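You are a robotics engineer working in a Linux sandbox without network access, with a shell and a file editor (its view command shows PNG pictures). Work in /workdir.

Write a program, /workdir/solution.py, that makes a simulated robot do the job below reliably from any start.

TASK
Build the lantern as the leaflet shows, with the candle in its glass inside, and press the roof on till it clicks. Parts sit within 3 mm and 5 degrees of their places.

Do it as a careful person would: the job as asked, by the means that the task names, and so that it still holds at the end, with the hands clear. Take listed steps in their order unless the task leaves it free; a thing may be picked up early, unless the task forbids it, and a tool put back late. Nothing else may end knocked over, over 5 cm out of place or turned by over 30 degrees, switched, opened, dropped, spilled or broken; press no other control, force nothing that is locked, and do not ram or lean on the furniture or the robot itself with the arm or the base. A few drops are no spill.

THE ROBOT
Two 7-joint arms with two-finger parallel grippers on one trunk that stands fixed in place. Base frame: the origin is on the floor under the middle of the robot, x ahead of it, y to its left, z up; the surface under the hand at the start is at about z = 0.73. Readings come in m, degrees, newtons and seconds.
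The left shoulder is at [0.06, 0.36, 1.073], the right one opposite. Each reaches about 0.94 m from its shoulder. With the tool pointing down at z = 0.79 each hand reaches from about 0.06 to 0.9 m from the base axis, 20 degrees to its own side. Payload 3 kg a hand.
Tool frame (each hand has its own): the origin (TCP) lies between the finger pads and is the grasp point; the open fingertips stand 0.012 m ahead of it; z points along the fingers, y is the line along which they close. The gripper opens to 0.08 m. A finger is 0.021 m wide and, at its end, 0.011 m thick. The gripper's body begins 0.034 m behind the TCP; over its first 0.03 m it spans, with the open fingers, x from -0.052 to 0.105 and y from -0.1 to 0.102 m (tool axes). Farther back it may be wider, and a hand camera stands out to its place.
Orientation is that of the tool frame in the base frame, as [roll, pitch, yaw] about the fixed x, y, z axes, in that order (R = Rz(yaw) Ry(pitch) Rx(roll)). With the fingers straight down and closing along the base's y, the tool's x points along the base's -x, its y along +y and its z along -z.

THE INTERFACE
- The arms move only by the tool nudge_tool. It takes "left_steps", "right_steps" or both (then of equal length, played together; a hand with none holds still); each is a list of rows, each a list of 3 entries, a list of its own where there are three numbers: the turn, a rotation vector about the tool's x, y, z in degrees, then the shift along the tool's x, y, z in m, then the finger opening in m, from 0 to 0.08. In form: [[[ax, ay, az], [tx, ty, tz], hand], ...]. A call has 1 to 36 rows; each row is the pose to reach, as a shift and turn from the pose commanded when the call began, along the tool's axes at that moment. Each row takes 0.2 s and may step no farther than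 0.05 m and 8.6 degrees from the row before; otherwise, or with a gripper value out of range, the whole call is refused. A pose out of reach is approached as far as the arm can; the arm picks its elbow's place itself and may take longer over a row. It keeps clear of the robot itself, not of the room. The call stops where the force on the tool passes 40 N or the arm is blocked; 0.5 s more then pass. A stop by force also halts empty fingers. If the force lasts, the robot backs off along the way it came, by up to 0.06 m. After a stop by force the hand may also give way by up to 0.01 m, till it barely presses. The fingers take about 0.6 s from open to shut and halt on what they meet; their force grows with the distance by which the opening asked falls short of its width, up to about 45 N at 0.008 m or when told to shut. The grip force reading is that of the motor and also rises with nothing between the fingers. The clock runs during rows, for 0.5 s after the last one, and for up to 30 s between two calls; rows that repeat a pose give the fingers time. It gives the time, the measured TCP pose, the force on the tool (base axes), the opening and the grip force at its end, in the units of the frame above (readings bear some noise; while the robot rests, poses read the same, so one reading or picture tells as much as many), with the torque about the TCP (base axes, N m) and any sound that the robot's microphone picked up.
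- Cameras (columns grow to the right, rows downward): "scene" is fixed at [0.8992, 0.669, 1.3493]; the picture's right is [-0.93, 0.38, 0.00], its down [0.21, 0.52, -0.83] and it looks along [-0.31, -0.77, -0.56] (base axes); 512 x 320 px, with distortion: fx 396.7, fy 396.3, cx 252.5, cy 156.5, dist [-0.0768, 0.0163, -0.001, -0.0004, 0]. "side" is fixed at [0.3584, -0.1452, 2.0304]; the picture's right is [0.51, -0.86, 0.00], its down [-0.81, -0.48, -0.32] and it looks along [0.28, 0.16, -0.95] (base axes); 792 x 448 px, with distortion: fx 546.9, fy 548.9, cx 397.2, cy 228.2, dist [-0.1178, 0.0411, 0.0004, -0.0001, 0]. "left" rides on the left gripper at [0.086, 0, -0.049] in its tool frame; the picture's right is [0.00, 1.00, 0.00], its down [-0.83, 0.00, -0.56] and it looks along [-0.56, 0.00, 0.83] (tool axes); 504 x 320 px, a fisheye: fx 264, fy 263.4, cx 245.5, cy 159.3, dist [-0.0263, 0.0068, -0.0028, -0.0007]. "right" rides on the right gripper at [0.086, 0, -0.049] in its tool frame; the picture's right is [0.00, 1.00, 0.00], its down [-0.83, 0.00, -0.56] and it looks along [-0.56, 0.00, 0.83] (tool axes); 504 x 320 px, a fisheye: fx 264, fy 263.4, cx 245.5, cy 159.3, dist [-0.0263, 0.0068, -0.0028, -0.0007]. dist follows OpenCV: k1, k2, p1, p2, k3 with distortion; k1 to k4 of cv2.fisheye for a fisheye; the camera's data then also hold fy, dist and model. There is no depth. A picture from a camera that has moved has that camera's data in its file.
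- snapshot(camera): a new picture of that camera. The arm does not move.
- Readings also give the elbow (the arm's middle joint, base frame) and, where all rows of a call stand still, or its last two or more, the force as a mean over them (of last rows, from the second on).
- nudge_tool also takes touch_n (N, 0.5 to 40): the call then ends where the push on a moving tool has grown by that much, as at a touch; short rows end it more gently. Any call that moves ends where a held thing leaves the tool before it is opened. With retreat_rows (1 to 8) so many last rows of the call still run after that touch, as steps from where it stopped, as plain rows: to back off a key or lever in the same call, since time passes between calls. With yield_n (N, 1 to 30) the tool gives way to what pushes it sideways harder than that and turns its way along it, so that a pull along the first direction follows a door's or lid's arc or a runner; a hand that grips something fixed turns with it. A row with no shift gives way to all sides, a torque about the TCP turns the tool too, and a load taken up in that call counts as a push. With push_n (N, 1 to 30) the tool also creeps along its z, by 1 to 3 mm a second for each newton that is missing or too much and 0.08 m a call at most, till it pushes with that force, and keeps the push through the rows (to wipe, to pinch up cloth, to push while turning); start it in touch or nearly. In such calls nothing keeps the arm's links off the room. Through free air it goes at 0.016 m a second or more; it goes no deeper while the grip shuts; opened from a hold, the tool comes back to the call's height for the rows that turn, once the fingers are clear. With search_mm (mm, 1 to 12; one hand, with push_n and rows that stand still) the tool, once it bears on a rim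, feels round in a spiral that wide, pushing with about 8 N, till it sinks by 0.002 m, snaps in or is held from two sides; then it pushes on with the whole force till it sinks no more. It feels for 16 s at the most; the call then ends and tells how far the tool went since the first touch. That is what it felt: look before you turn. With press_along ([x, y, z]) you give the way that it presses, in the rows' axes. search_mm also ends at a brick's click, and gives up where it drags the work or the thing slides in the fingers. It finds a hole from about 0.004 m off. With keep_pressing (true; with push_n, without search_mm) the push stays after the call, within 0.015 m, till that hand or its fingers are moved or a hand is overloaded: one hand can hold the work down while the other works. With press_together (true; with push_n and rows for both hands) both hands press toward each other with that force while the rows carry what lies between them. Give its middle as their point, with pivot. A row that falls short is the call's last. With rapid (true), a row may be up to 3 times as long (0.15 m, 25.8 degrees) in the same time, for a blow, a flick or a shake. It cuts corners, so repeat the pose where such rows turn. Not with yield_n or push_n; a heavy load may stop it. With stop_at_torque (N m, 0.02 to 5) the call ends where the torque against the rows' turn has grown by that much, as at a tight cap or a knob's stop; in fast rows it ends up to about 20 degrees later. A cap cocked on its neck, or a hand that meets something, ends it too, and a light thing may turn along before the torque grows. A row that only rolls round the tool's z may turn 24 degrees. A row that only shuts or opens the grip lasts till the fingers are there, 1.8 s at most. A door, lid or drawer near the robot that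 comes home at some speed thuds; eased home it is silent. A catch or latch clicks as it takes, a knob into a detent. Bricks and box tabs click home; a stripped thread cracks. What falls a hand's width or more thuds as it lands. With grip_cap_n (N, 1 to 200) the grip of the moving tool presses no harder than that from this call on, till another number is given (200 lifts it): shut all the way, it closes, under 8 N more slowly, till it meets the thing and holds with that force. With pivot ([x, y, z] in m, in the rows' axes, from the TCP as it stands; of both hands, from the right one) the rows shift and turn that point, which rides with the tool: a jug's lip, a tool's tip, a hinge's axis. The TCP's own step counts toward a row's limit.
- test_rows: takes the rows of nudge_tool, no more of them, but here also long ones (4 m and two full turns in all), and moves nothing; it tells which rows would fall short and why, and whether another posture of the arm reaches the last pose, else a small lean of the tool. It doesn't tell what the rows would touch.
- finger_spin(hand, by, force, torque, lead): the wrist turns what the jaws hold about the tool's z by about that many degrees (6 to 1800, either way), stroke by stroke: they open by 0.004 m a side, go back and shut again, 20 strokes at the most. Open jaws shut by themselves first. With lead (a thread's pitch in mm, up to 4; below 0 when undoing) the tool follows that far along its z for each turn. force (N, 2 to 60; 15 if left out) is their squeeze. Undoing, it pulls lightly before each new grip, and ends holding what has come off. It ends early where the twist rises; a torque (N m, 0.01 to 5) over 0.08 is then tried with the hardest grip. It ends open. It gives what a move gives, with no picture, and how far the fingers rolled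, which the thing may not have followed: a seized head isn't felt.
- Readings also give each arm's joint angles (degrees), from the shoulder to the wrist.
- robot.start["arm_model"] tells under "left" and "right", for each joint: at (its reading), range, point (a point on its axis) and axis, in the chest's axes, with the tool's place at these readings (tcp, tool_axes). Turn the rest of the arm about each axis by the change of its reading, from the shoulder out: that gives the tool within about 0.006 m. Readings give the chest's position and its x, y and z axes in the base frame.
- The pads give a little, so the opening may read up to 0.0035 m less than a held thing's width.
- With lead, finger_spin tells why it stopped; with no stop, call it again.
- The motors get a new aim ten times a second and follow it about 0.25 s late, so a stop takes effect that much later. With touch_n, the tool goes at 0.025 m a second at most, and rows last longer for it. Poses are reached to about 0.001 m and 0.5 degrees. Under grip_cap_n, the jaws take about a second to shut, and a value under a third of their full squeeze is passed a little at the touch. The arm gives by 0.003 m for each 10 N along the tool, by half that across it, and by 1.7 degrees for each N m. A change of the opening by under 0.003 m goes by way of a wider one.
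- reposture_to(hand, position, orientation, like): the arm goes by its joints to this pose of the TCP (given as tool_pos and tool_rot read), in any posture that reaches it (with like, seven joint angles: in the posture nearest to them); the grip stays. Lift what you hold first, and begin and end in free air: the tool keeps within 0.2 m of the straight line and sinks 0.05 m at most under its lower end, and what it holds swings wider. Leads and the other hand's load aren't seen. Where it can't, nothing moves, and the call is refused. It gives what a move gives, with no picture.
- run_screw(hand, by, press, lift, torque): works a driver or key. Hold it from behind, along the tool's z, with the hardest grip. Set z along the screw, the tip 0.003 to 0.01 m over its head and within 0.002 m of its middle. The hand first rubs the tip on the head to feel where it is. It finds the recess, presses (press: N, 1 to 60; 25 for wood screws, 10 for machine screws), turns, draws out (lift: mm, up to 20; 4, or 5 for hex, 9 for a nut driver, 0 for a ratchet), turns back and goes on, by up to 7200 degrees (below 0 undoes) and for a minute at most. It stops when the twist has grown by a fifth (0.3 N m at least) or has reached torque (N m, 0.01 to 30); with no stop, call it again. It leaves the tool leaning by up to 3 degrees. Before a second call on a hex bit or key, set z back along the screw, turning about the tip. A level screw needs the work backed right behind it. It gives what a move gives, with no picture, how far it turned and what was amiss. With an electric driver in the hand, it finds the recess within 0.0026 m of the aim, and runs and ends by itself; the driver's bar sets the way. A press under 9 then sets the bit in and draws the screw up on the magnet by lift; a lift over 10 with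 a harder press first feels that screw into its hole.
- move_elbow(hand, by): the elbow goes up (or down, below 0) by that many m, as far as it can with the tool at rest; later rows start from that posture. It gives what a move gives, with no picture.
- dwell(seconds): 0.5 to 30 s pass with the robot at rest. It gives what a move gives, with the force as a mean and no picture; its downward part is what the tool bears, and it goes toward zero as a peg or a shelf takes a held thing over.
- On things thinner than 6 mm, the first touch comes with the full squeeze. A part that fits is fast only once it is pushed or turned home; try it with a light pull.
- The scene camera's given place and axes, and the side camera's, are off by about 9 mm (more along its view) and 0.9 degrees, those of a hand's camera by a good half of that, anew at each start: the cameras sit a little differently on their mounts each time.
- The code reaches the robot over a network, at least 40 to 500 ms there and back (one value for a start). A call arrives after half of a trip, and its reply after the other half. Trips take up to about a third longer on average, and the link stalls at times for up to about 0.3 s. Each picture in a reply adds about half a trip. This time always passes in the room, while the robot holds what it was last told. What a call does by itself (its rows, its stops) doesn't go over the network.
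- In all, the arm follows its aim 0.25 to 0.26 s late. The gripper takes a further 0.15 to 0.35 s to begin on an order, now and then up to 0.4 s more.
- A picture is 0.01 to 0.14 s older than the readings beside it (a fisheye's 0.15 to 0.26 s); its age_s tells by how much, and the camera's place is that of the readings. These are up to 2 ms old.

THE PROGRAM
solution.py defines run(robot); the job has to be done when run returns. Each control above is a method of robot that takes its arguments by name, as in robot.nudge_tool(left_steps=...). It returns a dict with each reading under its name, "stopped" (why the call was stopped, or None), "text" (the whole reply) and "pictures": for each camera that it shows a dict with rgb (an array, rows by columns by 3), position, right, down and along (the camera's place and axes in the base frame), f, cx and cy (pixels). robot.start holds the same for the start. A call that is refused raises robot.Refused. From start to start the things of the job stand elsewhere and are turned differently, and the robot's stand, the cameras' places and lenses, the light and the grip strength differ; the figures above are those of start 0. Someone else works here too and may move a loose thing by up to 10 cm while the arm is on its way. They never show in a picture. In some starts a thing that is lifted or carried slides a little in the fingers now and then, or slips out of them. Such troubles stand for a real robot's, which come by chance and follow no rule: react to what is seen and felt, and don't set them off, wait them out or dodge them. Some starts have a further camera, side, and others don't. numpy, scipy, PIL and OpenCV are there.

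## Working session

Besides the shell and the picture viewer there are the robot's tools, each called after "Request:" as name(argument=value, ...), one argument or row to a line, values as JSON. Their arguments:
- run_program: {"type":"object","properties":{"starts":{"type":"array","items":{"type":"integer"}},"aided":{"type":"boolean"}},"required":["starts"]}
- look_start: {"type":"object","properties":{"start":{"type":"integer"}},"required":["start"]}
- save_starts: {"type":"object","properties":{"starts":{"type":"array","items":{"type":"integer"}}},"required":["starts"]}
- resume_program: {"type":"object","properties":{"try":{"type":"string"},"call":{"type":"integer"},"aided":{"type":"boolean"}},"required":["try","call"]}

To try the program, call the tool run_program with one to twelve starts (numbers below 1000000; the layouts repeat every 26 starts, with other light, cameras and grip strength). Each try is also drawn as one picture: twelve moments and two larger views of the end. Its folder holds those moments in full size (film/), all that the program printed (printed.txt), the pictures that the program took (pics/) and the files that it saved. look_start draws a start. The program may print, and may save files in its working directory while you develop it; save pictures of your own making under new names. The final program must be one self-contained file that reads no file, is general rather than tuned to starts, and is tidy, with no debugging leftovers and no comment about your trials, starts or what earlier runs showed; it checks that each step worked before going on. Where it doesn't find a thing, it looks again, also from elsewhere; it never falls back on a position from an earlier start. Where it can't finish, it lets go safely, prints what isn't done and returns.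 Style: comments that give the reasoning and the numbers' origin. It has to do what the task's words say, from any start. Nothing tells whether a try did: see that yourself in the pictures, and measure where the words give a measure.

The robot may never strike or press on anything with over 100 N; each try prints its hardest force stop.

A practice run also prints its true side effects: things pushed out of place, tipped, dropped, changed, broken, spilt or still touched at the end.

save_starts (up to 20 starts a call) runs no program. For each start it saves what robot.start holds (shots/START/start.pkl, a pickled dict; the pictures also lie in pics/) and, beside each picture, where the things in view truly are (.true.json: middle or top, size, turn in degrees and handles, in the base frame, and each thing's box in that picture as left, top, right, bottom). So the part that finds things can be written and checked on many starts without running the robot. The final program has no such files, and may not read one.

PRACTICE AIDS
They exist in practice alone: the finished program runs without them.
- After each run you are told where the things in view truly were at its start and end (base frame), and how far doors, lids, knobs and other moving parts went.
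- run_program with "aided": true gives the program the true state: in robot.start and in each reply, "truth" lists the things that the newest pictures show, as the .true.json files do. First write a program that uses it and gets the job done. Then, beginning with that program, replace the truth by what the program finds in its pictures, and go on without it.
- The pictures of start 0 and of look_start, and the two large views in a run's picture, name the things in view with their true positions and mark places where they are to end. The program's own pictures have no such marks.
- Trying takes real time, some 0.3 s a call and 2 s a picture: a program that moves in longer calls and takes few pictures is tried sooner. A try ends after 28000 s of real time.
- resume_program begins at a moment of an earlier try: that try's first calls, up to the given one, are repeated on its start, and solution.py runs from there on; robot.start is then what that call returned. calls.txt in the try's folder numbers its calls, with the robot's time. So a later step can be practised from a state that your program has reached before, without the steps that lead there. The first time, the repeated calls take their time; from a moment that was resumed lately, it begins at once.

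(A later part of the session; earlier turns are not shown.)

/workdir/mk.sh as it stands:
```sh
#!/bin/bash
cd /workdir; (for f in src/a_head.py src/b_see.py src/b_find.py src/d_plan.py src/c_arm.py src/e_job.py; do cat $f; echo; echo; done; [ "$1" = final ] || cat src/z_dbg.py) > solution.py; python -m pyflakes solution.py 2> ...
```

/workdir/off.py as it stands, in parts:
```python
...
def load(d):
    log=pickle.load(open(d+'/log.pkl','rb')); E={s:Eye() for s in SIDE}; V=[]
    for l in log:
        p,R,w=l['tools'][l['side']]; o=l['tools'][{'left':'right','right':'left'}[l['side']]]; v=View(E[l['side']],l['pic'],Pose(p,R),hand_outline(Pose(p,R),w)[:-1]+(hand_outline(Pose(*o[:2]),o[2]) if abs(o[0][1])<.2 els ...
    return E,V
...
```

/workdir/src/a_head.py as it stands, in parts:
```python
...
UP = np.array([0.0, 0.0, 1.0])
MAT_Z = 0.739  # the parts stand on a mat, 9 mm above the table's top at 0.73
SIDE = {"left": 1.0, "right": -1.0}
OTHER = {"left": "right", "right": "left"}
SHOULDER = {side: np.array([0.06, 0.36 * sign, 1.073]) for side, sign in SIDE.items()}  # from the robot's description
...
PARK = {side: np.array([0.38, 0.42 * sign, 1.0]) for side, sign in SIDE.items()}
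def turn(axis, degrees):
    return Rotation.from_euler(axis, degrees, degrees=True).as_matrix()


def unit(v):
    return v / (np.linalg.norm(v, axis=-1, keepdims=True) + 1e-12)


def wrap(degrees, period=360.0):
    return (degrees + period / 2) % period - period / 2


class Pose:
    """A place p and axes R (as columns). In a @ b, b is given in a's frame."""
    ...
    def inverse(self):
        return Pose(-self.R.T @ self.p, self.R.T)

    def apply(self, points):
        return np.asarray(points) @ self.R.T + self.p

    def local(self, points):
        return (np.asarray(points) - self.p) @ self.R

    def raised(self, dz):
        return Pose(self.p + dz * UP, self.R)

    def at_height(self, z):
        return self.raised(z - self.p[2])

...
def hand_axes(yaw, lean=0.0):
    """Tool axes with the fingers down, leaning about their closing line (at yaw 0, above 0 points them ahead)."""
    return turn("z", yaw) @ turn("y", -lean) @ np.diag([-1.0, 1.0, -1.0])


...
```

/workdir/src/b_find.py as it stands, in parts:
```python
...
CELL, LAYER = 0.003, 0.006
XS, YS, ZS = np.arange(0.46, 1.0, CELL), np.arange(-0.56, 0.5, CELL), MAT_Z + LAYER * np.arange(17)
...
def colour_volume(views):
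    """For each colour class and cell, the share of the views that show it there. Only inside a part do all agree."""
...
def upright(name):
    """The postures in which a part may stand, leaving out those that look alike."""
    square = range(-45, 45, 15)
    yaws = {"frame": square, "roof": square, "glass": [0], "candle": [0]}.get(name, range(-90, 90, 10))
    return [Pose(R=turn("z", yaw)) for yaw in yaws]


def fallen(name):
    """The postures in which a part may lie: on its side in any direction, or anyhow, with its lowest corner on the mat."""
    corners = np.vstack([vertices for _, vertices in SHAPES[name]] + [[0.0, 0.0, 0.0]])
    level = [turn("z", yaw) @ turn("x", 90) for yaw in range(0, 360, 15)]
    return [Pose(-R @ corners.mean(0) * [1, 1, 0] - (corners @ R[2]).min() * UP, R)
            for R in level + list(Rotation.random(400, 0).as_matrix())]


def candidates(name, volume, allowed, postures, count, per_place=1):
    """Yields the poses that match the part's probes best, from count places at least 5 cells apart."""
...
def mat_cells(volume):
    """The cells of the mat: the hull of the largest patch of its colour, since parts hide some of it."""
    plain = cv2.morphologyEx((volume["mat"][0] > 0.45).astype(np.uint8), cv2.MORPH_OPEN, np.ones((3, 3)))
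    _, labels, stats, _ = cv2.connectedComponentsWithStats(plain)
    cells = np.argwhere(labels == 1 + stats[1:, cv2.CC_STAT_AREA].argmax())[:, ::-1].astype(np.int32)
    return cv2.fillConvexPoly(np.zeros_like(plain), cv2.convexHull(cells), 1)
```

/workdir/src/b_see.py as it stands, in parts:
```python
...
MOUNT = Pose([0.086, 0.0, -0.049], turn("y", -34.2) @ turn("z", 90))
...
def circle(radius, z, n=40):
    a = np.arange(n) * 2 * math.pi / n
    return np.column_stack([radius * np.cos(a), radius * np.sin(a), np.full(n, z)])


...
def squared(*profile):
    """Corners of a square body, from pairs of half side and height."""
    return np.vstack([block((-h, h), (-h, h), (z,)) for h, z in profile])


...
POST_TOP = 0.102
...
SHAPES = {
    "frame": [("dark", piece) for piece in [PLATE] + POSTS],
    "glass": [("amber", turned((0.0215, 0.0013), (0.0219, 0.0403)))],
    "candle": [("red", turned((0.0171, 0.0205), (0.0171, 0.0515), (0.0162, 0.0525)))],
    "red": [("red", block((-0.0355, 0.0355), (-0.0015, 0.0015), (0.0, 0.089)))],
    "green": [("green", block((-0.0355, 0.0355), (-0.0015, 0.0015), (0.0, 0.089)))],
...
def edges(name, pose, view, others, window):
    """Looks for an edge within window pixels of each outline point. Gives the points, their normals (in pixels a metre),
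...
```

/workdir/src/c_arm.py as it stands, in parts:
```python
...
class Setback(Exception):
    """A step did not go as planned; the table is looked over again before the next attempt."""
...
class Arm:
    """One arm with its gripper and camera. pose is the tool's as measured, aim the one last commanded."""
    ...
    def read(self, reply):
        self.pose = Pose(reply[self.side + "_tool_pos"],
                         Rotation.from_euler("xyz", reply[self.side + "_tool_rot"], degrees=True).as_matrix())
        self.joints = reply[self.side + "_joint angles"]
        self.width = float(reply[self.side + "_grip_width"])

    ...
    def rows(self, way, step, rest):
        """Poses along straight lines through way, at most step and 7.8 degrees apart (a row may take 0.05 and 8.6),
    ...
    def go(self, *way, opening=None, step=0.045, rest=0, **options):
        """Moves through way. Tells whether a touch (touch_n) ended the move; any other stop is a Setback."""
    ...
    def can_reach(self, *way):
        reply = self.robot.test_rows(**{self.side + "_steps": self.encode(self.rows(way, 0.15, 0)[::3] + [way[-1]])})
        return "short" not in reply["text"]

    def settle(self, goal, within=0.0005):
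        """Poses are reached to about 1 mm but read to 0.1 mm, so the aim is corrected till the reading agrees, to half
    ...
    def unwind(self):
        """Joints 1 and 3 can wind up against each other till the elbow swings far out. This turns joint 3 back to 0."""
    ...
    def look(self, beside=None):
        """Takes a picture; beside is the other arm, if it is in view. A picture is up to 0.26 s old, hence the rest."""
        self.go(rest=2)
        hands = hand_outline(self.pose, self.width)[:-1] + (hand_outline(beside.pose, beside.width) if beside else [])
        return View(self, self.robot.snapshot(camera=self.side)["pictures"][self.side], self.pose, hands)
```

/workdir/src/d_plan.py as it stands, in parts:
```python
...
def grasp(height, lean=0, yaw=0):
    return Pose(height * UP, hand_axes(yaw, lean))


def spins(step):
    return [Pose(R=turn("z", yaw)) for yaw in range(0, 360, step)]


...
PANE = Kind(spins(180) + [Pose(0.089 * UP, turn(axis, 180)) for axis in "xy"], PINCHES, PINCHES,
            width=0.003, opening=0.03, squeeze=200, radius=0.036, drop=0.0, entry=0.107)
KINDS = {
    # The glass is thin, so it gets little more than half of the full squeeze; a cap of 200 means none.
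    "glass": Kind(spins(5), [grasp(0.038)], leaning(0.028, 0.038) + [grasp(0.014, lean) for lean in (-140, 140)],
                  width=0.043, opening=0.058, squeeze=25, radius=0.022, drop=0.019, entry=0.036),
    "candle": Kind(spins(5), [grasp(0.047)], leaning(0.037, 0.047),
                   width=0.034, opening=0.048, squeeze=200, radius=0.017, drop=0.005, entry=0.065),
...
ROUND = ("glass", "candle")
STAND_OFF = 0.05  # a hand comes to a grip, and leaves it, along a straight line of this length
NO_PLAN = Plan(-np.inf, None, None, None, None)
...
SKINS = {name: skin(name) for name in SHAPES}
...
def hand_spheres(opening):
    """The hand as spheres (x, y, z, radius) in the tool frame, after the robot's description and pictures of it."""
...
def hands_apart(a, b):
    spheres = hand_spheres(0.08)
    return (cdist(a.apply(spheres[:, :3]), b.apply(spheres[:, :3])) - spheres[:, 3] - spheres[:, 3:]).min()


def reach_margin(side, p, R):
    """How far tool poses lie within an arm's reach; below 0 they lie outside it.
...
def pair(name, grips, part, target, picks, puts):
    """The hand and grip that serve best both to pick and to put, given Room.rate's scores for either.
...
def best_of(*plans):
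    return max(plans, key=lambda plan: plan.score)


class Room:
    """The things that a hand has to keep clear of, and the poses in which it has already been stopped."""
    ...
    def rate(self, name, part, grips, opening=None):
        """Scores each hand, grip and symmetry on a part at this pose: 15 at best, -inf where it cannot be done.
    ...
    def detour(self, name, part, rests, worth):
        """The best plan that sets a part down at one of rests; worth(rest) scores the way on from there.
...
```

```bash
cd /workdir; cat > src/e_job.py <<'E'
# ------------------------------------------------------------------------------------------------------- the job

# The leaflet's steps, each with the part's seat in the frame. The red panes go in the grooves nearest to and farthest
# from the robot, the green ones left and right, as its view from above shows.
STEPS = [("glass", Pose([0.0, 0.0, 0.012])), ("candle", Pose([0.0, 0.0, 0.0175])),
         ("red", Pose([0.039, 0.0, 0.0115], turn("z", 90))), ("red", Pose([-0.039, 0.0, 0.0115], turn("z", 90))),
         ("green", Pose([0.0, -0.039, 0.0115])), ("green", Pose([0.0, 0.039, 0.0115])),
         ("roof", Pose([0.0, 0.0, 0.095]))]
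LABELS = {"frame": "frame", "glass": "glass", "candle": "candle", "red": "red pane", "green": "green pane", "roof": "roof"}
# Places of the left camera (the right one's are mirrored) from which each spot on the table is seen from several sides.
OVERVIEW = [(0.56, 0.42), (0.68, 0.29), (0.66, 0.05), (0.56, 0.12)]
# A search takes a fit as the part if over half of its outline shows. Where the part is expected anyway, and fingers or
# panes hide much of it, half of that will do: an outline with nothing behind it finds next to no edges.
SURE, LIKELY = 0.55, 0.28


class Thing:
    def __init__(self, name, pose):
        self.name, self.pose = name, pose

    def plumb(self):
        """The pose to grip by. A pane leans a little in the rack, and the fingers will set it straight."""
        if self.pose.tilt > 6:
            return self.pose
        grip = KINDS[self.name].grips[0].p
        return Pose(self.pose.apply(grip) - grip, turn("z", self.pose.yaw))

    def middle(self):
        return Pose(self.pose.apply(SKINS[self.name][:, 2].mean() * UP))


def aimed_at(point, distance, R):
    """The tool pose with axes R whose camera looks at point from that distance."""
    return Pose(point - R @ (MOUNT.p + distance * MOUNT.R[:, 2]), R)


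def way_up(tool):
    """The steepest direction in which the pads slide along what is between them without pushing it."""
    y = tool.R[:, 1]
    return unit(UP - y * y[2])


class Job:
    def __init__(self, robot):
        self.arms = {side: Arm(robot, side) for side in SIDE}
        self.frame = self.mat = self.rear = None  # the frame's pose, the mat's cells, and the x of its rear edge
        self.calibrated = False
        self.shifted = np.zeros(3)  # how far the frame has been slid to make room
        self.built, self.loose, self.fixtures, self.blocked = [], [], [], []

    def lantern(self):
        return [Thing("frame", self.frame)] + [Thing(name, self.frame @ seat) for name, seat in self.built]

    def things(self, but=None):
        if self.frame is None:
            return []
        return self.lantern() + self.fixtures + [thing for thing in self.loose if thing is not but]

    def fit(self, thing, views, spread, axes=None, also=()):
        """Fits one thing, allowing for what the others (and those in also) hide of it."""
        others = [other for other in self.things(thing) + list(also)
                  if other.name != "rack" and not other.name == thing.name == "frame"]
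        bodies = [(colour, other.pose.apply(vertices)) for other in others for colour, vertices in SHAPES[other.name]]
        return fit(thing.name, thing.pose, views, bodies, spread, axes)

    def room(self, things):
        return Room(things, self.rear, self.blocked)

    # Moving about

    def travel(self, arm, goal, hang=0.0, step=0.04, opening=None):
        """Goes up, across and down to goal, 2 cm above all things. hang is how far a load reaches below the TCP."""
        if arm.load is None and abs(arm.joints[2]) > 55:
            arm.go(arm.aim.at_height(max(arm.aim.p[2], 1.0)))
            arm.unwind()
        spheres = hand_spheres(0.08)
        hang = max([hang] + [(spheres[:, 3] - spheres[:, :3] @ q.R[2]).max() for q in (arm.aim, goal)])
        tops = [thing.pose.apply(SKINS[thing.name])[:, 2].max() for thing in self.things()]
        level = max(tops + [MAT_Z + POST_TOP]) + 0.02 + hang
        way = arm.rows([arm.aim.at_height(max(level, arm.aim.p[2])), goal.at_height(max(level, goal.p[2]))], step, 0)
        for pose in way:  # a turning hand may pass out of reach between two good poses, so the way is bent inward there
            inward = 0.004 * unit((SHOULDER[arm.side] - pose.p) * [1, 1, 0])
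            while (pose.p[2] > level - 0.001 and
                   reach_margin(arm.side, pose.p, pose.R) < 0.004 < reach_margin(arm.side, pose.p + 50 * inward, pose.R)):
                pose.p = pose.p + inward
        arm.go(*way, goal, opening=opening)

    def park(self, arm):
        rest = Pose(PARK[arm.side], hand_axes(0))
        if np.linalg.norm(arm.aim.p - rest.p) > 0.01:
            self.travel(arm, rest)
            if arm.load is None and abs(arm.joints[2]) > 18:  # here there is room to undo even a little winding
                arm.unwind()

    def other(self, arm):
        return self.arms[OTHER[arm.side]]

    def take(self, side):
        """The arm of that side, with the other one out of its way."""
        self.park(self.other(self.arms[side]))
        return self.arms[side]

    # Finding things

    def overview(self, attempt):
        """Eight pictures from 0.34 above the mat; each further attempt looks from somewhat different places."""
        views = []
        for side in SIDE:
            arm = self.take(side)
            for x, y in OVERVIEW:
                camera = np.array([x - 0.02 * (attempt % 3), (y + 0.03 * (attempt % 2)) * SIDE[side], 1.08])
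                self.travel(arm, aimed_at(camera, 0.0, hand_axes(-15 * (attempt % 3) * SIDE[side], -10)), opening=0.08)
                views.append(arm.look())
        return views

    def circle_round(self, side, point, yaws):
        """Pictures of point from several sides, from 0.22 away: as near as keeps the fingertips above the posts."""
        arm, views = self.take(side), []
        for yaw in np.array(yaws) * SIDE[side]:
            for lean in (0, 10, -10, 20, -20):
                pose = aimed_at(point, 0.22, hand_axes(yaw, lean))
                if reach_margin(side, pose.p, pose.R) > 0.008 and pose.p[2] > MAT_Z + POST_TOP + 0.03:
                    self.travel(arm, pose)
                    views.append(arm.look())
                    break
        return views

    def close_ups(self, point):
        return self.circle_round("left" if point[1] > 0 else "right", point, (50, 0, -60, -120))

    def calibrate(self, views):
        """Fits the frame and both cameras' mounts at once. A mount's error turns with the hand and the frame does not,
        so pictures with the hand turned by up to 145 degrees tell the two apart."""
        for side in reversed(SIDE):
            views += self.circle_round(side, self.frame.p + 0.045 * UP, (45, 0, -50, -100))
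        self.frame, quality = fit("frame", self.frame, views, [], (8, 8, 0.1, 0.01, 0.01, 5), eyes=list(self.arms.values()))
        if quality < 0.75:  # the bare, black frame should show nearly all of its outline
            for arm in self.arms.values():
                arm.mount = MOUNT
            raise Setback("the pictures of the frame do not agree")
        self.calibrated = True

    def find_frame(self, views, volume):
        for start in candidates("frame", volume, XS[:, None] + 0 * YS < self.rear, upright("frame"), 4):
            if not self.calibrated:
                self.frame = start
                return self.calibrate(views)
            # Its four sides look alike, so the turn nearest to the last one seen keeps them apart.
            start.R = turn("z", self.frame.yaw + wrap(start.yaw - self.frame.yaw, 90))
            self.frame, last = start, self.frame
            self.frame, quality = self.fit(Thing("frame", start), views, (4, 4, 0.1, 0.01, 0.01, 4))
            if quality > SURE:
                return
            self.frame = last
        raise Setback("the frame is not to be seen")

    def unclaimed(self, name, frame_gap):
        """The cells in which to search: not on the leaflet, whose pictures look like parts, nor on a like part."""
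        allowed = XS[:, None] + 0 * YS < self.rear + 0.02
        for other in self.things():
            gap = frame_gap if other.name == "frame" else 0.02 * (other.name == name)
            allowed &= np.hypot(XS[:, None] - other.pose.p[0], YS - other.pose.p[1]) >= gap
        return allowed

    def is_new(self, thing):
        return not any(other.name == thing.name and np.linalg.norm(other.middle().p - thing.middle().p) < 0.008
                       for other in self.things())

    def polish(self, thing, views):
        """Refines a rough find and gives its quality. What nearly stands on the mat is taken to stand on it."""
        thing.pose, quality = self.fit(thing, views, (3, 3, 3, 6, 6, 4), thing.middle())
        if thing.pose.tilt < 6 and abs(thing.pose.p[2] - MAT_Z) < 0.004:
            thing.pose = thing.plumb().at_height(MAT_Z)
            thing.pose, quality = self.fit(thing, views, (2, 2, 0.1, 2 if KINDS[thing.name] is PANE else 0.01, 0.01, 2))
        return quality * self.is_new(thing)

    def find_upright(self, name, views, volume):
        for start in candidates(name, volume, self.unclaimed(name, 0.07), upright(name), 8):
            thing = Thing(name, start)
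            thing.pose, quality = self.fit(thing, views, (4, 4, 4, 6, 6, 6))
            if quality > LIKELY and self.polish(thing, views) > SURE:
                self.loose.append(thing)
                return True
        return False

    def find_fallen(self, name, seats, views, volume):
        """Looks for a part that does not stand on the mat: it may be in or on its seat, or lie anywhere. The likeliest
        place is looked at closely, from four more sides."""
        starts = [self.frame @ seat.raised(dz) for seat in seats for dz in (0.0, 0.012)]
        starts += candidates(name, volume, self.unclaimed(name, 0.0), upright(name), 3)
        starts += candidates(name, volume, self.unclaimed(name, 0.0), fallen(name), 4, per_place=5)
        found = []
        for start in starts:
            thing = Thing(name, start)
            for spread in (6, 6, 8, 12, 12, 12), (4, 4, 4, 8, 8, 8):
                thing.pose, quality = self.fit(thing, views, spread, thing.middle())
            found.append((quality * self.is_new(thing), thing))
        found.sort(key=lambda option: -option[0])
        views = views + self.close_ups(found[0][1].middle().p)
        likely = [thing for _, thing in found[:3]]
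        if name in ROUND:  # the outline is much the same end for end, so both ways round are tried
            likely += [Thing(name, thing.pose @ Pose(2 * SKINS[name][:, 2].mean() * UP, turn("x", 180))) for thing in likely]
        quality, thing = max(((self.polish(thing, views), thing) for thing in likely), key=lambda option: option[0])
        if quality > 0.75 * SURE:
            self.loose.append(thing)

    def survey(self, attempt):
        """Finds the mat, the frame, and every part that is still to go in."""
        self.loose = []
        views = self.overview(attempt)
        volume = colour_volume(views)
        self.mat = mat_cells(volume)
        self.rear = XS[self.mat.sum(1) > 30].max()
        self.find_frame(views, volume)
        volume = colour_volume(views)  # once more, with the cameras' true mounts
        to_do = STEPS[len(self.built):]
        unseen = [name for name, _ in to_do if not self.find_upright(name, views, volume)]
        panes = [thing.pose for thing in self.loose if KINDS[thing.name] is PANE]
        if len(panes) == 4 and not self.fixtures:  # the rack is fixed to the mat, and the four panes mark its middle
            middle = np.mean([pane.p for pane in panes], 0)
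            self.fixtures = [Thing("rack", Pose(middle, turn("z", wrap(panes[0].yaw, 180))))]
        for name in unseen:
            self.find_fallen(name, [seat for part, seat in to_do[:1] if part == name], views, volume)

    def check_frame(self, views, also=()):
        """The frame stands loose, so its place is taken anew from each close look."""
        pose, quality = self.fit(Thing("frame", self.frame), views, (3, 3, 0.1, 0.01, 0.01, 2), also=also)
        if quality < SURE:
            raise Setback("the frame is no longer where it was")
        self.frame = pose

    def look_both(self, arm):
        """The lantern's top as the working hand sees it, and as the free hand does from the side. That one comes as
        near as the robot lets it (0.11 between the hands), with 3 cm of reach to spare."""
        free, target = self.other(arm), self.frame.p + 0.11 * UP
        for distance, yaw in itertools.product((0.36, 0.4, 0.44, 0.5), (45, 58, 32)):
            pose, nearer = (aimed_at(target, d, hand_axes(-yaw * SIDE[free.side], 20)) for d in (distance, distance - 0.03))
            if hands_apart(pose, arm.aim) > 0.11 and free.can_reach(pose, nearer):
                self.travel(free, pose, opening=0.08)
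                break
        views = [free.look(beside=arm)]
        self.park(free)
        return views + [arm.look()]

    # Handling

    def holds(self, arm, name):
        """The pads give, so the opening may read 3.5 mm less than the part's width; on nothing it reads under 1 mm."""
        return max(KINDS[name].width - 0.005, 0.001) < arm.width < KINDS[name].width + 0.004

    def grip(self, arm, name, pick, away=UP):
        """Comes in from away and shuts the fingers at pick. Gives by how much they missed it, in the pads' plane."""
        above = Pose(0.026 * away) @ pick
        arm.go(Pose(STAND_OFF * away) @ pick, above, step=0.02, touch_n=8)
        arm.settle(above)
        if not arm.go(Pose(arm.aim.p + pick.p - above.p, arm.aim.R), step=0.006, rest=1, touch_n=6):
            arm.settle(pick)
        elif np.linalg.norm(arm.pose.p - pick.p) > 0.003:
            self.blocked.append(pick)
            raise Setback("the hand met something on its way to the " + LABELS[name])
        slack = arm.pose.local(pick.p) * [1, 0, 1]
        arm.go(opening=0.0, grip_cap_n=KINDS[name].squeeze, rest=3)
        if not self.holds(arm, name):
            raise Setback("the fingers did not close on the " + LABELS[name])
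        return slack

    def fetch(self, thing, plan):
        """Looks once more from just above the part, as it may have been moved, then grips it and lifts it clear of
        the rack's height. Gives the arm and the part's pose in its tool frame."""
        arm, planned, kind = self.take(plan.side), thing.plumb(), KINDS[thing.name]
        away, aside, spread = way_up(plan.pick), 0.0, (3, 3, 0.1, 0.01, 0.01, 3)
        if planned.tilt > 6:
            away, spread = -plan.pick.R[:, 2], (2, 2, 0.5, 0.5, 0.5, 2)
        elif kind is PANE:  # from straight above, the camera would see only its edge
            aside, spread = 0.03 * plan.pick.R[:, 1], (0.3, 3, 0.1, 1, 0.01, 0.3)
        self.travel(arm, Pose(STAND_OFF * away + aside) @ plan.pick, opening=kind.opening)
        pose, quality = self.fit(thing, [arm.look()], spread, thing.middle() if planned.tilt > 6 else None)
        if quality < LIKELY or np.linalg.norm(pose.p - thing.pose.p) > 0.004:
            raise Setback("the %s is no longer where it was" % LABELS[thing.name])
        thing.pose = pose
        pick = thing.plumb() @ planned.inverse() @ plan.pick
        slack = self.grip(arm, thing.name, pick, away)
        self.loose.remove(thing)
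        held = Pose(slack) @ plan.grip.inverse()
        arm.load = thing.name, held, pick
        arm.go(Pose(0.022 * way_up(arm.aim)) @ arm.aim, step=0.008)
        return arm, held

    def carry(self, arm, name, held, goal):
        """Travels at half speed, and 12 mm higher in case the part has slid down in the fingers."""
        hang = -min((held.apply(SKINS[name]) @ q.R[2]).min() for q in (arm.aim, goal))
        self.travel(arm, goal, hang + 0.012, step=0.02)

    def release(self, arm):
        """Opens by only 6 mm a side, since room is short, and waits out the gripper's lag before it draws off."""
        arm.load = None
        arm.go(opening=min(arm.width + 0.012, 0.08), rest=5)
        arm.go(Pose(STAND_OFF * way_up(arm.aim)) @ arm.aim, step=0.015)

    def set_down(self, arm, goal):
        """Lowers the part till it touches, 11 mm below goal at most, and lets go."""
        arm.go(arm.aim.raised(goal.p[2] - arm.pose.p[2] - 0.011), step=0.003, touch_n=3)
        self.release(arm)

    def set_aside(self, thing, plan):
        arm, held = self.fetch(thing, plan)
        goal = plan.target @ plan.grip
        self.carry(arm, thing.name, held, goal.raised(0.025))
        self.set_down(arm, goal)
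        self.loose.append(Thing(thing.name, plan.target))
        if thing.pose.tilt > 45:  # what lay on its side may roll, or fall over again
            self.survey(0)

    # Making room

    def free_spots(self, thing, radius):
        """Places, 15 mm apart, where something of that radius stays 8 mm inside the mat and 14 mm from all else."""
        margin = cv2.distanceTransform(self.mat, cv2.DIST_L2, 5)[::5, ::5] * CELL
        spots = np.array([[XS[5 * i], YS[5 * j], MAT_Z] for i, j in np.argwhere(margin > radius + 0.008)]).reshape(-1, 3)
        return [Pose(spot) for spot in spots[self.room(self.things(thing)).distance(spots + 0.01 * UP) > radius + 0.014]]

    def access(self, thing, others):
        return self.room(others).access(thing.name, thing.plumb())

    def clear_neighbour(self, thing, needed):
        """Moves a loose part a hand's half length away if that raises the access to thing above needed."""
        for other in self.loose:
            rest, radius = [t for t in self.things(thing) if t is not other], KINDS[other.name].radius
            if other is not thing and KINDS[other.name] is not PANE and self.access(thing, rest) > needed:
                gap = max(0.12, np.linalg.norm(other.pose.p - thing.pose.p) + 0.03)
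                spots = [spot for spot in self.free_spots(other, radius) if np.linalg.norm(spot.p - thing.pose.p) > gap]
                room = self.room(self.things(other))
                plan = room.detour(other.name, other.plumb(), spots, lambda spot: min(room.access(other.name, spot), 12))
                if plan.score > -8:
                    self.set_aside(other, plan)
                    return True
        return False

    def plan_slide(self, shift):
        """A grip on a post to slide the frame by shift. It has to stay on the mat, 12 mm from other things, and
        within 45 mm of where it stood, as nothing may end 5 cm out of place."""
        frame, grips = Pose(shift) @ self.frame, KINDS["frame"].grips
        i, j = np.rint((frame.apply(squared((KINDS["frame"].radius, 0.0)))[:, :2] - [XS[0], YS[0]]) / CELL).astype(int).T
        if (np.linalg.norm(self.shifted + shift) > 0.045 or not self.mat[i, j].all()
                or self.room(self.fixtures + self.loose).distance(frame.apply(SKINS["frame"])).min() < 0.012):
            return NO_PLAN
        room, plans = self.room(self.things()[1:]), []
        for post in squared((0.039, 0.0)):
            start = self.frame @ Pose(post)
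            scores = np.minimum(room.rate("frame", start, grips), room.rate("frame", Pose(shift) @ start, grips))
            plans.append(pair("frame", grips, start, Pose(shift), scores, scores))
        return best_of(*plans)

    def shift_frame(self, thing, needed):
        """Slides the frame aside if that raises the access to thing above needed; each centimetre costs a point."""
        others, best = self.fixtures + [other for other in self.loose if other is not thing], NO_PLAN
        for shift in np.vstack([circle(radius, 0.0, 12) for radius in (0.015, 0.03, 0.042)]):
            gain = self.access(thing, [Thing(part.name, Pose(shift) @ part.pose) for part in self.lantern()] + others)
            if gain > needed:
                plan = self.plan_slide(shift)
                best = best_of(best, plan._replace(score=gain - 100 * np.linalg.norm(shift) + 0.2 * plan.score))
        return self.slide_frame(best)

    def slide_frame(self, plan):
        if plan is NO_PLAN:
            return False
        arm = self.take(plan.side)
        self.travel(arm, plan.pick.raised(STAND_OFF), opening=KINDS["frame"].opening)
        self.grip(arm, "frame", plan.pick)
        arm.go(plan.target @ arm.aim, step=0.003, rest=1)
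        self.release(arm)
        self.frame, self.shifted = plan.target @ self.frame, self.shifted + plan.target.p
        self.check_frame([arm.look()])
        return True

    # Building

    def line_up(self, arm, name, held, plan, aim):
        """Measures the held part and the frame in the same two pictures, so that what is left of the cameras' errors
        cancels: ring and grooves allow only 2 mm. Gives the part's pose in the tool frame, and the tool pose that puts
        it at aim (given in the frame's own axes)."""
        views = self.look_both(arm)
        if not self.holds(arm, name):
            raise Setback("the %s has left the fingers" % LABELS[name])
        # The pads fix the part along their closing line (the second axis); it can only slide and swing between them.
        across = unit(np.cross(arm.pose.R[:, 1], UP))
        axes = Pose(arm.pose.p, np.column_stack([across, np.cross(UP, across), UP]))
        thing, roll = Thing(name, arm.pose @ held), 3 if name == "roof" else 0.3
        pose, quality = self.fit(thing, views, (0.5, 0.4, 5, 0.3, 3 if name == "roof" else 0.7, roll), axes)
        # A freer fit allows for a larger slip, and is believed only if it is clearly better.
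        for spread in (3, 0.5, 8, 0.4, 6, roll), (1.5, 0.5, 2, 0.4, 2, roll):
            thing.pose, better = self.fit(thing, views, spread, axes)
        if better > quality + 0.06:
            pose, quality = thing.pose, better
        if quality < LIKELY:
            raise Setback("the %s is not seen in the fingers" % LABELS[name])
        self.check_frame(views, [Thing(name, pose)])
        held, target = arm.pose.inverse() @ pose, self.frame @ aim
        if name in ROUND:  # the posts set the hand's height and keep it level, so only the sideways miss is made up for
            goal = target @ plan.grip
            return held, Pose(goal.p + (target.p - (goal @ held).p) * [1, 1, 0], goal.R)
        return held, target @ held.inverse()

    def insert(self, thing, plan, seat):
        """Takes a part to its seat. If it catches on the way in, it is lifted, measured again and tried anew, at last
        1.5 mm to either side. It is let go only once it is down, and the roof only once it has clicked."""
        name, kind = thing.name, KINDS[thing.name]
        aim = seat.raised(kind.drop)
        arm, held = self.fetch(thing, plan)
        arm.heard = False
        hover, entry = POST_TOP + 0.03 - aim.p[2], kind.entry - aim.p[2]
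        self.carry(arm, name, held, (self.frame @ aim @ plan.grip).raised(hover))
        for offset in (0.0, 0.0, 0.0015, -0.0015):
            held, goal = self.line_up(arm, name, held, plan, aim)
            goal = Pose(offset * (self.frame @ seat).R[:, 0]) @ goal
            # 5 N is well above the force reading's noise. Panes and roof are sent 4 mm too deep, to end on a touch.
            if not arm.go(goal.raised(entry), step=0.015, rest=1, touch_n=5):
                arm.settle(goal.raised(entry))
                arm.go(arm.aim.raised(-entry - (0.0 if kind.drop else 0.004)), step=0.004, rest=1, touch_n=5)
            short = arm.pose.p[2] - goal.p[2]
            if name == "roof" and not arm.heard and short < 0.004:
                arm.go(arm.aim.raised(-0.012), step=0.002, touch_n=25)  # the arm gives 7.5 mm under this push
            # A part that stops within 12 mm of its depth has passed the rim or the posts' tops.
            if arm.heard if name == "roof" else short < 0.012:
                return self.release(arm)
            arm.go(arm.aim.at_height(goal.p[2] + hover), step=0.015)
        raise Setback("the %s does not go in" % LABELS[name])

    def seated(self, pose, name, seat):
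        """Whether a part is within the task's 3 mm and 5 degrees of its seat."""
        offsets = [(self.frame @ seat).inverse() @ pose @ symmetry for symmetry in KINDS[name].symmetries]
        return any(np.linalg.norm(offset.apply(0.02 * UP) - 0.02 * UP) < 0.003 and offset.tilt < 5 for offset in offsets)

    def confirm(self, arm, name, seat):
        """Checks with both cameras that the part, now let go, sits where it should."""
        arm.go(arm.aim.at_height(max(arm.aim.p[2], MAT_Z + 0.16)))
        views = self.look_both(arm)
        self.check_frame(views, [Thing(name, self.frame @ seat)])
        pose, quality = self.fit(Thing(name, self.frame @ seat), views, (1.5, 1.5, 3, 2, 2, 2))
        if quality < LIKELY or not self.seated(pose, name, seat):
            raise Setback("the %s does not seem to sit in its place" % LABELS[name])

    def best_detour(self, thing, seat):
        """The best plan to stand a part somewhere else on the mat, from where it can go straight in."""
        name, radius, room = thing.name, KINDS[thing.name].radius, self.room(self.things(thing))
        plan = room.detour(name, thing.plumb(), self.free_spots(thing, radius),
                           lambda spot: room.direct(name, spot, self.frame @ seat).score)
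        if name in ROUND and thing.pose.tilt > 45 and plan.score < 0:
            # Standing it up takes a slanting hand. With no room for that, it is first laid down in the open.
            lying, slanting = Pose([-0.03, 0.0, radius], turn("y", 90)), [grasp(0.037, lean) for lean in (-60, 60)]
            rests = [spot @ spin @ lying for spot in self.free_spots(thing, 0.05)[::7] for spin in spins(90)]
            plan = best_of(plan, room.detour(name, thing.pose, rests, lambda rest: room.rate(name, rest, slanting).max()))
        return plan

    def add_part(self, name, seat):
        """One step of the leaflet, with as much rearranging beforehand as it takes."""
        if KINDS[name] is PANE and self.shifted.any():  # glass and candle are in, so the frame can go back
            self.slide_frame(self.plan_slide(-self.shifted))
        for _ in range(5):
            choice = [thing for thing in self.loose if thing.name == name]
            if not choice:
                raise Setback("the %s is not to be seen" % LABELS[name])
            for thing in choice:  # a second look may show that the last attempt did seat it
                if self.seated(thing.pose, name, seat) and (name != "roof" or any(a.heard for a in self.arms.values())):
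                    return self.loose.remove(thing)
            thing, direct = max(((thing, self.room(self.things(thing)).direct(name, thing.plumb(), self.frame @ seat))
                                 for thing in choice), key=lambda option: option[1].score)
            plan = direct
            if plan.score < 8 and KINDS[name] is not PANE:  # under about 5 mm of clearance; a pane cannot stand alone
                plan = best_of(direct, self.best_detour(thing, seat))
            # Other things are moved only if even the best plan all but grazes them, and moving them gains 3 points.
            needed = max(self.access(thing, self.things(thing)), 0) + 3
            if plan.score < -1 and needed < 7 and (self.clear_neighbour(thing, needed) or self.shift_frame(thing, needed)):
                continue
            if plan is NO_PLAN:
                raise Setback("no hand can get at the " + LABELS[name])
            try:
                if plan is direct:
                    self.insert(thing, plan, seat)
                    return self.confirm(self.arms[plan.side], name, seat)
                self.set_aside(thing, plan)
            except OutOfReach:
                self.blocked.append(plan.pick if thing in self.loose else plan.target @ plan.grip)
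                raise
        raise Setback("the %s could not be brought within reach" % LABELS[name])

    def let_go(self, take_back=True):
        """Empties the hands: a part is set down where it was taken from or, without take_back, where the hand is."""
        for arm in self.arms.values():
            if arm.load and self.holds(arm, arm.load[0]):
                name, held, pick = arm.load
                if take_back:
                    self.park(self.other(arm))
                    self.carry(arm, name, held, pick.raised(0.035))
                    arm.settle(pick.raised(0.035))
                self.set_down(arm, pick)
            elif arm.opening == 0.0:
                self.release(arm)

    def build(self):
        """Works through the leaflet, and gives up after eight setbacks in a row at one step."""
        setbacks, known = 0, False
        while len(self.built) < len(STEPS) and setbacks < 8:
            try:
                if not known:
                    self.let_go()
                    self.survey(setbacks)
                    known = True
                self.add_part(*STEPS[len(self.built)])
                self.built.append(STEPS[len(self.built)])
                setbacks = 0
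            except Setback as reason:
                print("Looking again:", reason)
                setbacks, known = setbacks + 1, False

    def stand_down(self):
        """Leaves both hands empty and clear of the table."""
        for take_back in (True, True, False, False):
            try:
                self.let_go(take_back)
                for arm in self.arms.values():
                    self.park(arm)
                return
            except Setback as reason:
                print("While standing down:", reason)


def run(robot):
    job = Job(robot)
    job.build()
    job.stand_down()
    missing = [LABELS[name] for name, _ in STEPS[len(job.built):]]
    print("Not in place: " + ", ".join(missing) if missing else "The lantern is built and its roof has clicked on.")
E
cat > astcmp.py <<'E'
import ast,sys,difflib
def norm(d):
    s=''.join(open(f'{d}/{n}.py').read()+'\n' for n in ('a_head','b_see','b_find','d_plan','c_arm','e_job'))
    t=ast.parse(s)
    for n in ast.walk(t):
        if isinstance(n,(ast.Module,ast.FunctionDef,ast.ClassDef)) and ast.get_docstring(n) is not None: n.body=n.body[1:] or [ast.Pass()]
    return ast.unparse(t).split('\n')
for l in difflib.unified_diff(norm(sys.argv[1]),norm('src'),lineterm='',n=0):
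    if not l.startswith('@@'): print(l[:150])
E
python astcmp.py old/src_027pre; ./mk.sh; awk 'length>124' src/[a-e]*.py
```

```text
--- 
+++ 
-SHOULDER = {'left': np.array([0.06, 0.36, 1.073]), 'right': np.array([0.06, -0.36, 1.073])}
+OTHER = {'left': 'right', 'right': 'left'}
+SHOULDER = {side: np.array([0.06, 0.36 * sign, 1.073]) for side, sign in SIDE.items()}
-OTHER = {'left': 'right', 'right': 'left'}
-POSTS = [np.vstack([block((0.0321 * i, 0.046 * i), (0.0321 * j, 0.046 * j), (0.011, 0.098)), block((0.0321 * i, 0.0452 * i), (0.0321 * j, 0.0452 * j)
+POST_TOP = 0.102
+POSTS = [np.vstack([block((0.0321 * i, 0.046 * i), (0.0321 * j, 0.046 * j), (0.011, 0.098)), block((0.0321 * i, 0.0452 * i), (0.0321 * j, 0.0452 * j)
-    pieces = [np.vstack([block((-0.0105, 0.0105), (s * (opening / 2 + a), s * (opening / 2 + b)), (z,)) for a, b, z in piece]) for s in (-1, 1) for p
+    finger = ([(0.0, 0.015, 0.011), (0.0, 0.017, -0.01)], [(0.0, 0.017, -0.008), (0.012, 0.045, -0.034)])
+    pieces = [np.vstack([block((-0.0105, 0.0105), (s * (opening / 2 + a), s * (opening / 2 + b)), (z,)) for a, b, z in piece]) for s in (-1, 1) for p
-    sigma = np.r_[np.array(spread[:3]) / 1000, np.radians(spread[3:]), [0.004, 0.004, 0.008, 0.008, 0.008, 0.008] * len(eyes)]
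+    loose_mount = [0.004, 0.004, 0.008, 0.008, 0.008, 0.008]
+    sigma = np.r_[np.array(spread[:3]) / 1000, np.radians(spread[3:]), loose_mount * len(eyes)]
-    yaws = {'frame': range(-45, 45, 15), 'roof': range(-45, 45, 15), 'glass': [0], 'candle': [0]}.get(name, range(-90, 90, 10))
+    square = range(-45, 45, 15)
+    yaws = {'frame': square, 'roof': square, 'glass': [0], 'candle': [0]}.get(name, range(-90, 90, 10))
-    spheres = [(0.0, 0.058, -0.073, 0.051), (0.0, -0.057, -0.081, 0.051)]
-    spheres += [(0.0, y, -0.065, 0.032) for y in np.linspace(-0.072, 0.072, 7)]
-    spheres += [(x, y, -0.04, 0.008) for x in (-0.026, 0.026) for y in np.linspace(-0.096, 0.096, 17)]
-    spheres += [(x, y, -0.044, 0.012) for x in (-0.008, 0.008) for y in (-0.092, 0.092)]
-    spheres += [(-0.046, y, -0.051, 0.0085) for y in (-0.014, -0.005, 0.005, 0.014)] + [(-0.036, 0.0, -0.068, 0.022)]
-    spheres += [(0.094, 0.0, -0.073, 0.026), (0.055, 0.0, -0.09, 0.023)]
-    spheres += [(0.0, 0.0, -0.12, 0.055), (0.0, 0.0, -0.17, 0.07), (0.0, 0.0, -0.22, 0.07), (0.0, 0.0, -0.27, 0.07)]
-    for i, j in itertools.product((-1, 1), repeat=2):
-        spheres += [(x * i, (opening / 2 + y) * j, z, r) for x, y, z, r in ((0.005, 0.0055, 0.0055, 0.0065), (0.004, 0.007, -0.005, 0.008), (0.0, 0.0
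-    return np.unique(spheres, axis=0)
+    body = [(0.0, 0.058, -0.073, 0.051), (0.0, -0.057, -0.081, 0.051)]
+    body += [(0.0, y, -0.065, 0.032) for y in np.linspace(-0.072, 0.072, 7)]
+    body += [(x, y, -0.04, 0.008) for x in (-0.026, 0.026) for y in np.linspace(-0.096, 0.096, 17)]
+    body += [(x, y, -0.044, 0.012) for x in (-0.008, 0.008) for y in (-0.092, 0.092)]
+    body += [(-0.046, y, -0.051, 0.0085) for y in (-0.014, -0.005, 0.005, 0.014)] + [(-0.036, 0.0, -0.068, 0.022)]
+    camera = [(0.094, 0.0, -0.073, 0.026), (0.055, 0.0, -0.09, 0.023)]
+    wrist = [(0.0, 0.0, -0.12, 0.055), (0.0, 0.0, -0.17, 0.07), (0.0, 0.0, -0.22, 0.07), (0.0, 0.0, -0.27, 0.07)]
+    finger = ((0.005, 0.0055, 0.0055, 0.0065), (0.004, 0.007, -0.005, 0.008), (0.0, 0.014, -0.02, 0.011))
+    fingers = [(x * i, (opening / 2 + y) * j, z, r) for i in (-1, 1) for j in (-1, 1) for x, y, z, r in finger]
+    return np.unique(body + camera + wrist + fingers, axis=0)
-        score = np.interp(clear, (0.0, 0.004, 0.012), (-8, 4, 12)) + 100 * np.minimum(reach, 0.03) - 0.01 * abs(hand_yaw(R)) - 0.1 * slant
+        score = np.interp(clear, (0.0, 0.004, 0.012), (-8, 4, 12)) + 100 * np.minimum(reach, 0.03)
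+        score -= 0.01 * abs(hand_yaw(R)) + 0.1 * slant
-        self.mount, self.cast, self.load, self.heard = (MOUNT, None, None, False)
+        self.mount, self.cast = (MOUNT, None)
+        self.load = None
+        self.heard = False
-POST_TOP = 0.102
-        self.calibrated, self.shifted = (False, np.zeros(3))
+        self.calibrated = False
+        self.shifted = np.zeros(3)
+
+    def close_ups(self, point):
+        return self.circle_round('left' if point[1] > 0 else 'right', point, (50, 0, -60, -120))
-    def close_ups(self, point):
-        return self.circle_round('left' if point[1] > 0 else 'right', point, (50, 0, -60, -120))
-
-            self.fixtures = [Thing('rack', Pose(np.mean([pane.p for pane in panes], 0), turn('z', wrap(panes[0].yaw, 180))))]
+            middle = np.mean([pane.p for pane in panes], 0)
+            self.fixtures = [Thing('rack', Pose(middle, turn('z', wrap(panes[0].yaw, 180))))]
-            lying = Pose([-0.03, 0.0, radius], turn('y', 90))
+            lying, slanting = (Pose([-0.03, 0.0, radius], turn('y', 90)), [grasp(0.037, lean) for lean in (-60, 60)])
-            plan = best_of(plan, room.detour(name, thing.pose, rests, lambda rest: room.rate(name, rest, [grasp(0.037, lean) for lean in (-60, 60)]).
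+            plan = best_of(plan, room.detour(name, thing.pose, rests, lambda rest: room.rate(name, rest, slanting).max()))
-                if self.seated(thing.pose, name, seat) and (name != 'roof' or any((arm.heard for arm in self.arms.values()))):
+                if self.seated(thing.pose, name, seat) and (name != 'roof' or any((a.heard for a in self.arms.values()))):
1316 solution.py
            likely += [Thing(name, thing.pose @ Pose(2 * SKINS[name][:, 2].mean() * UP, turn("x", 180))) for thing in likely]
```

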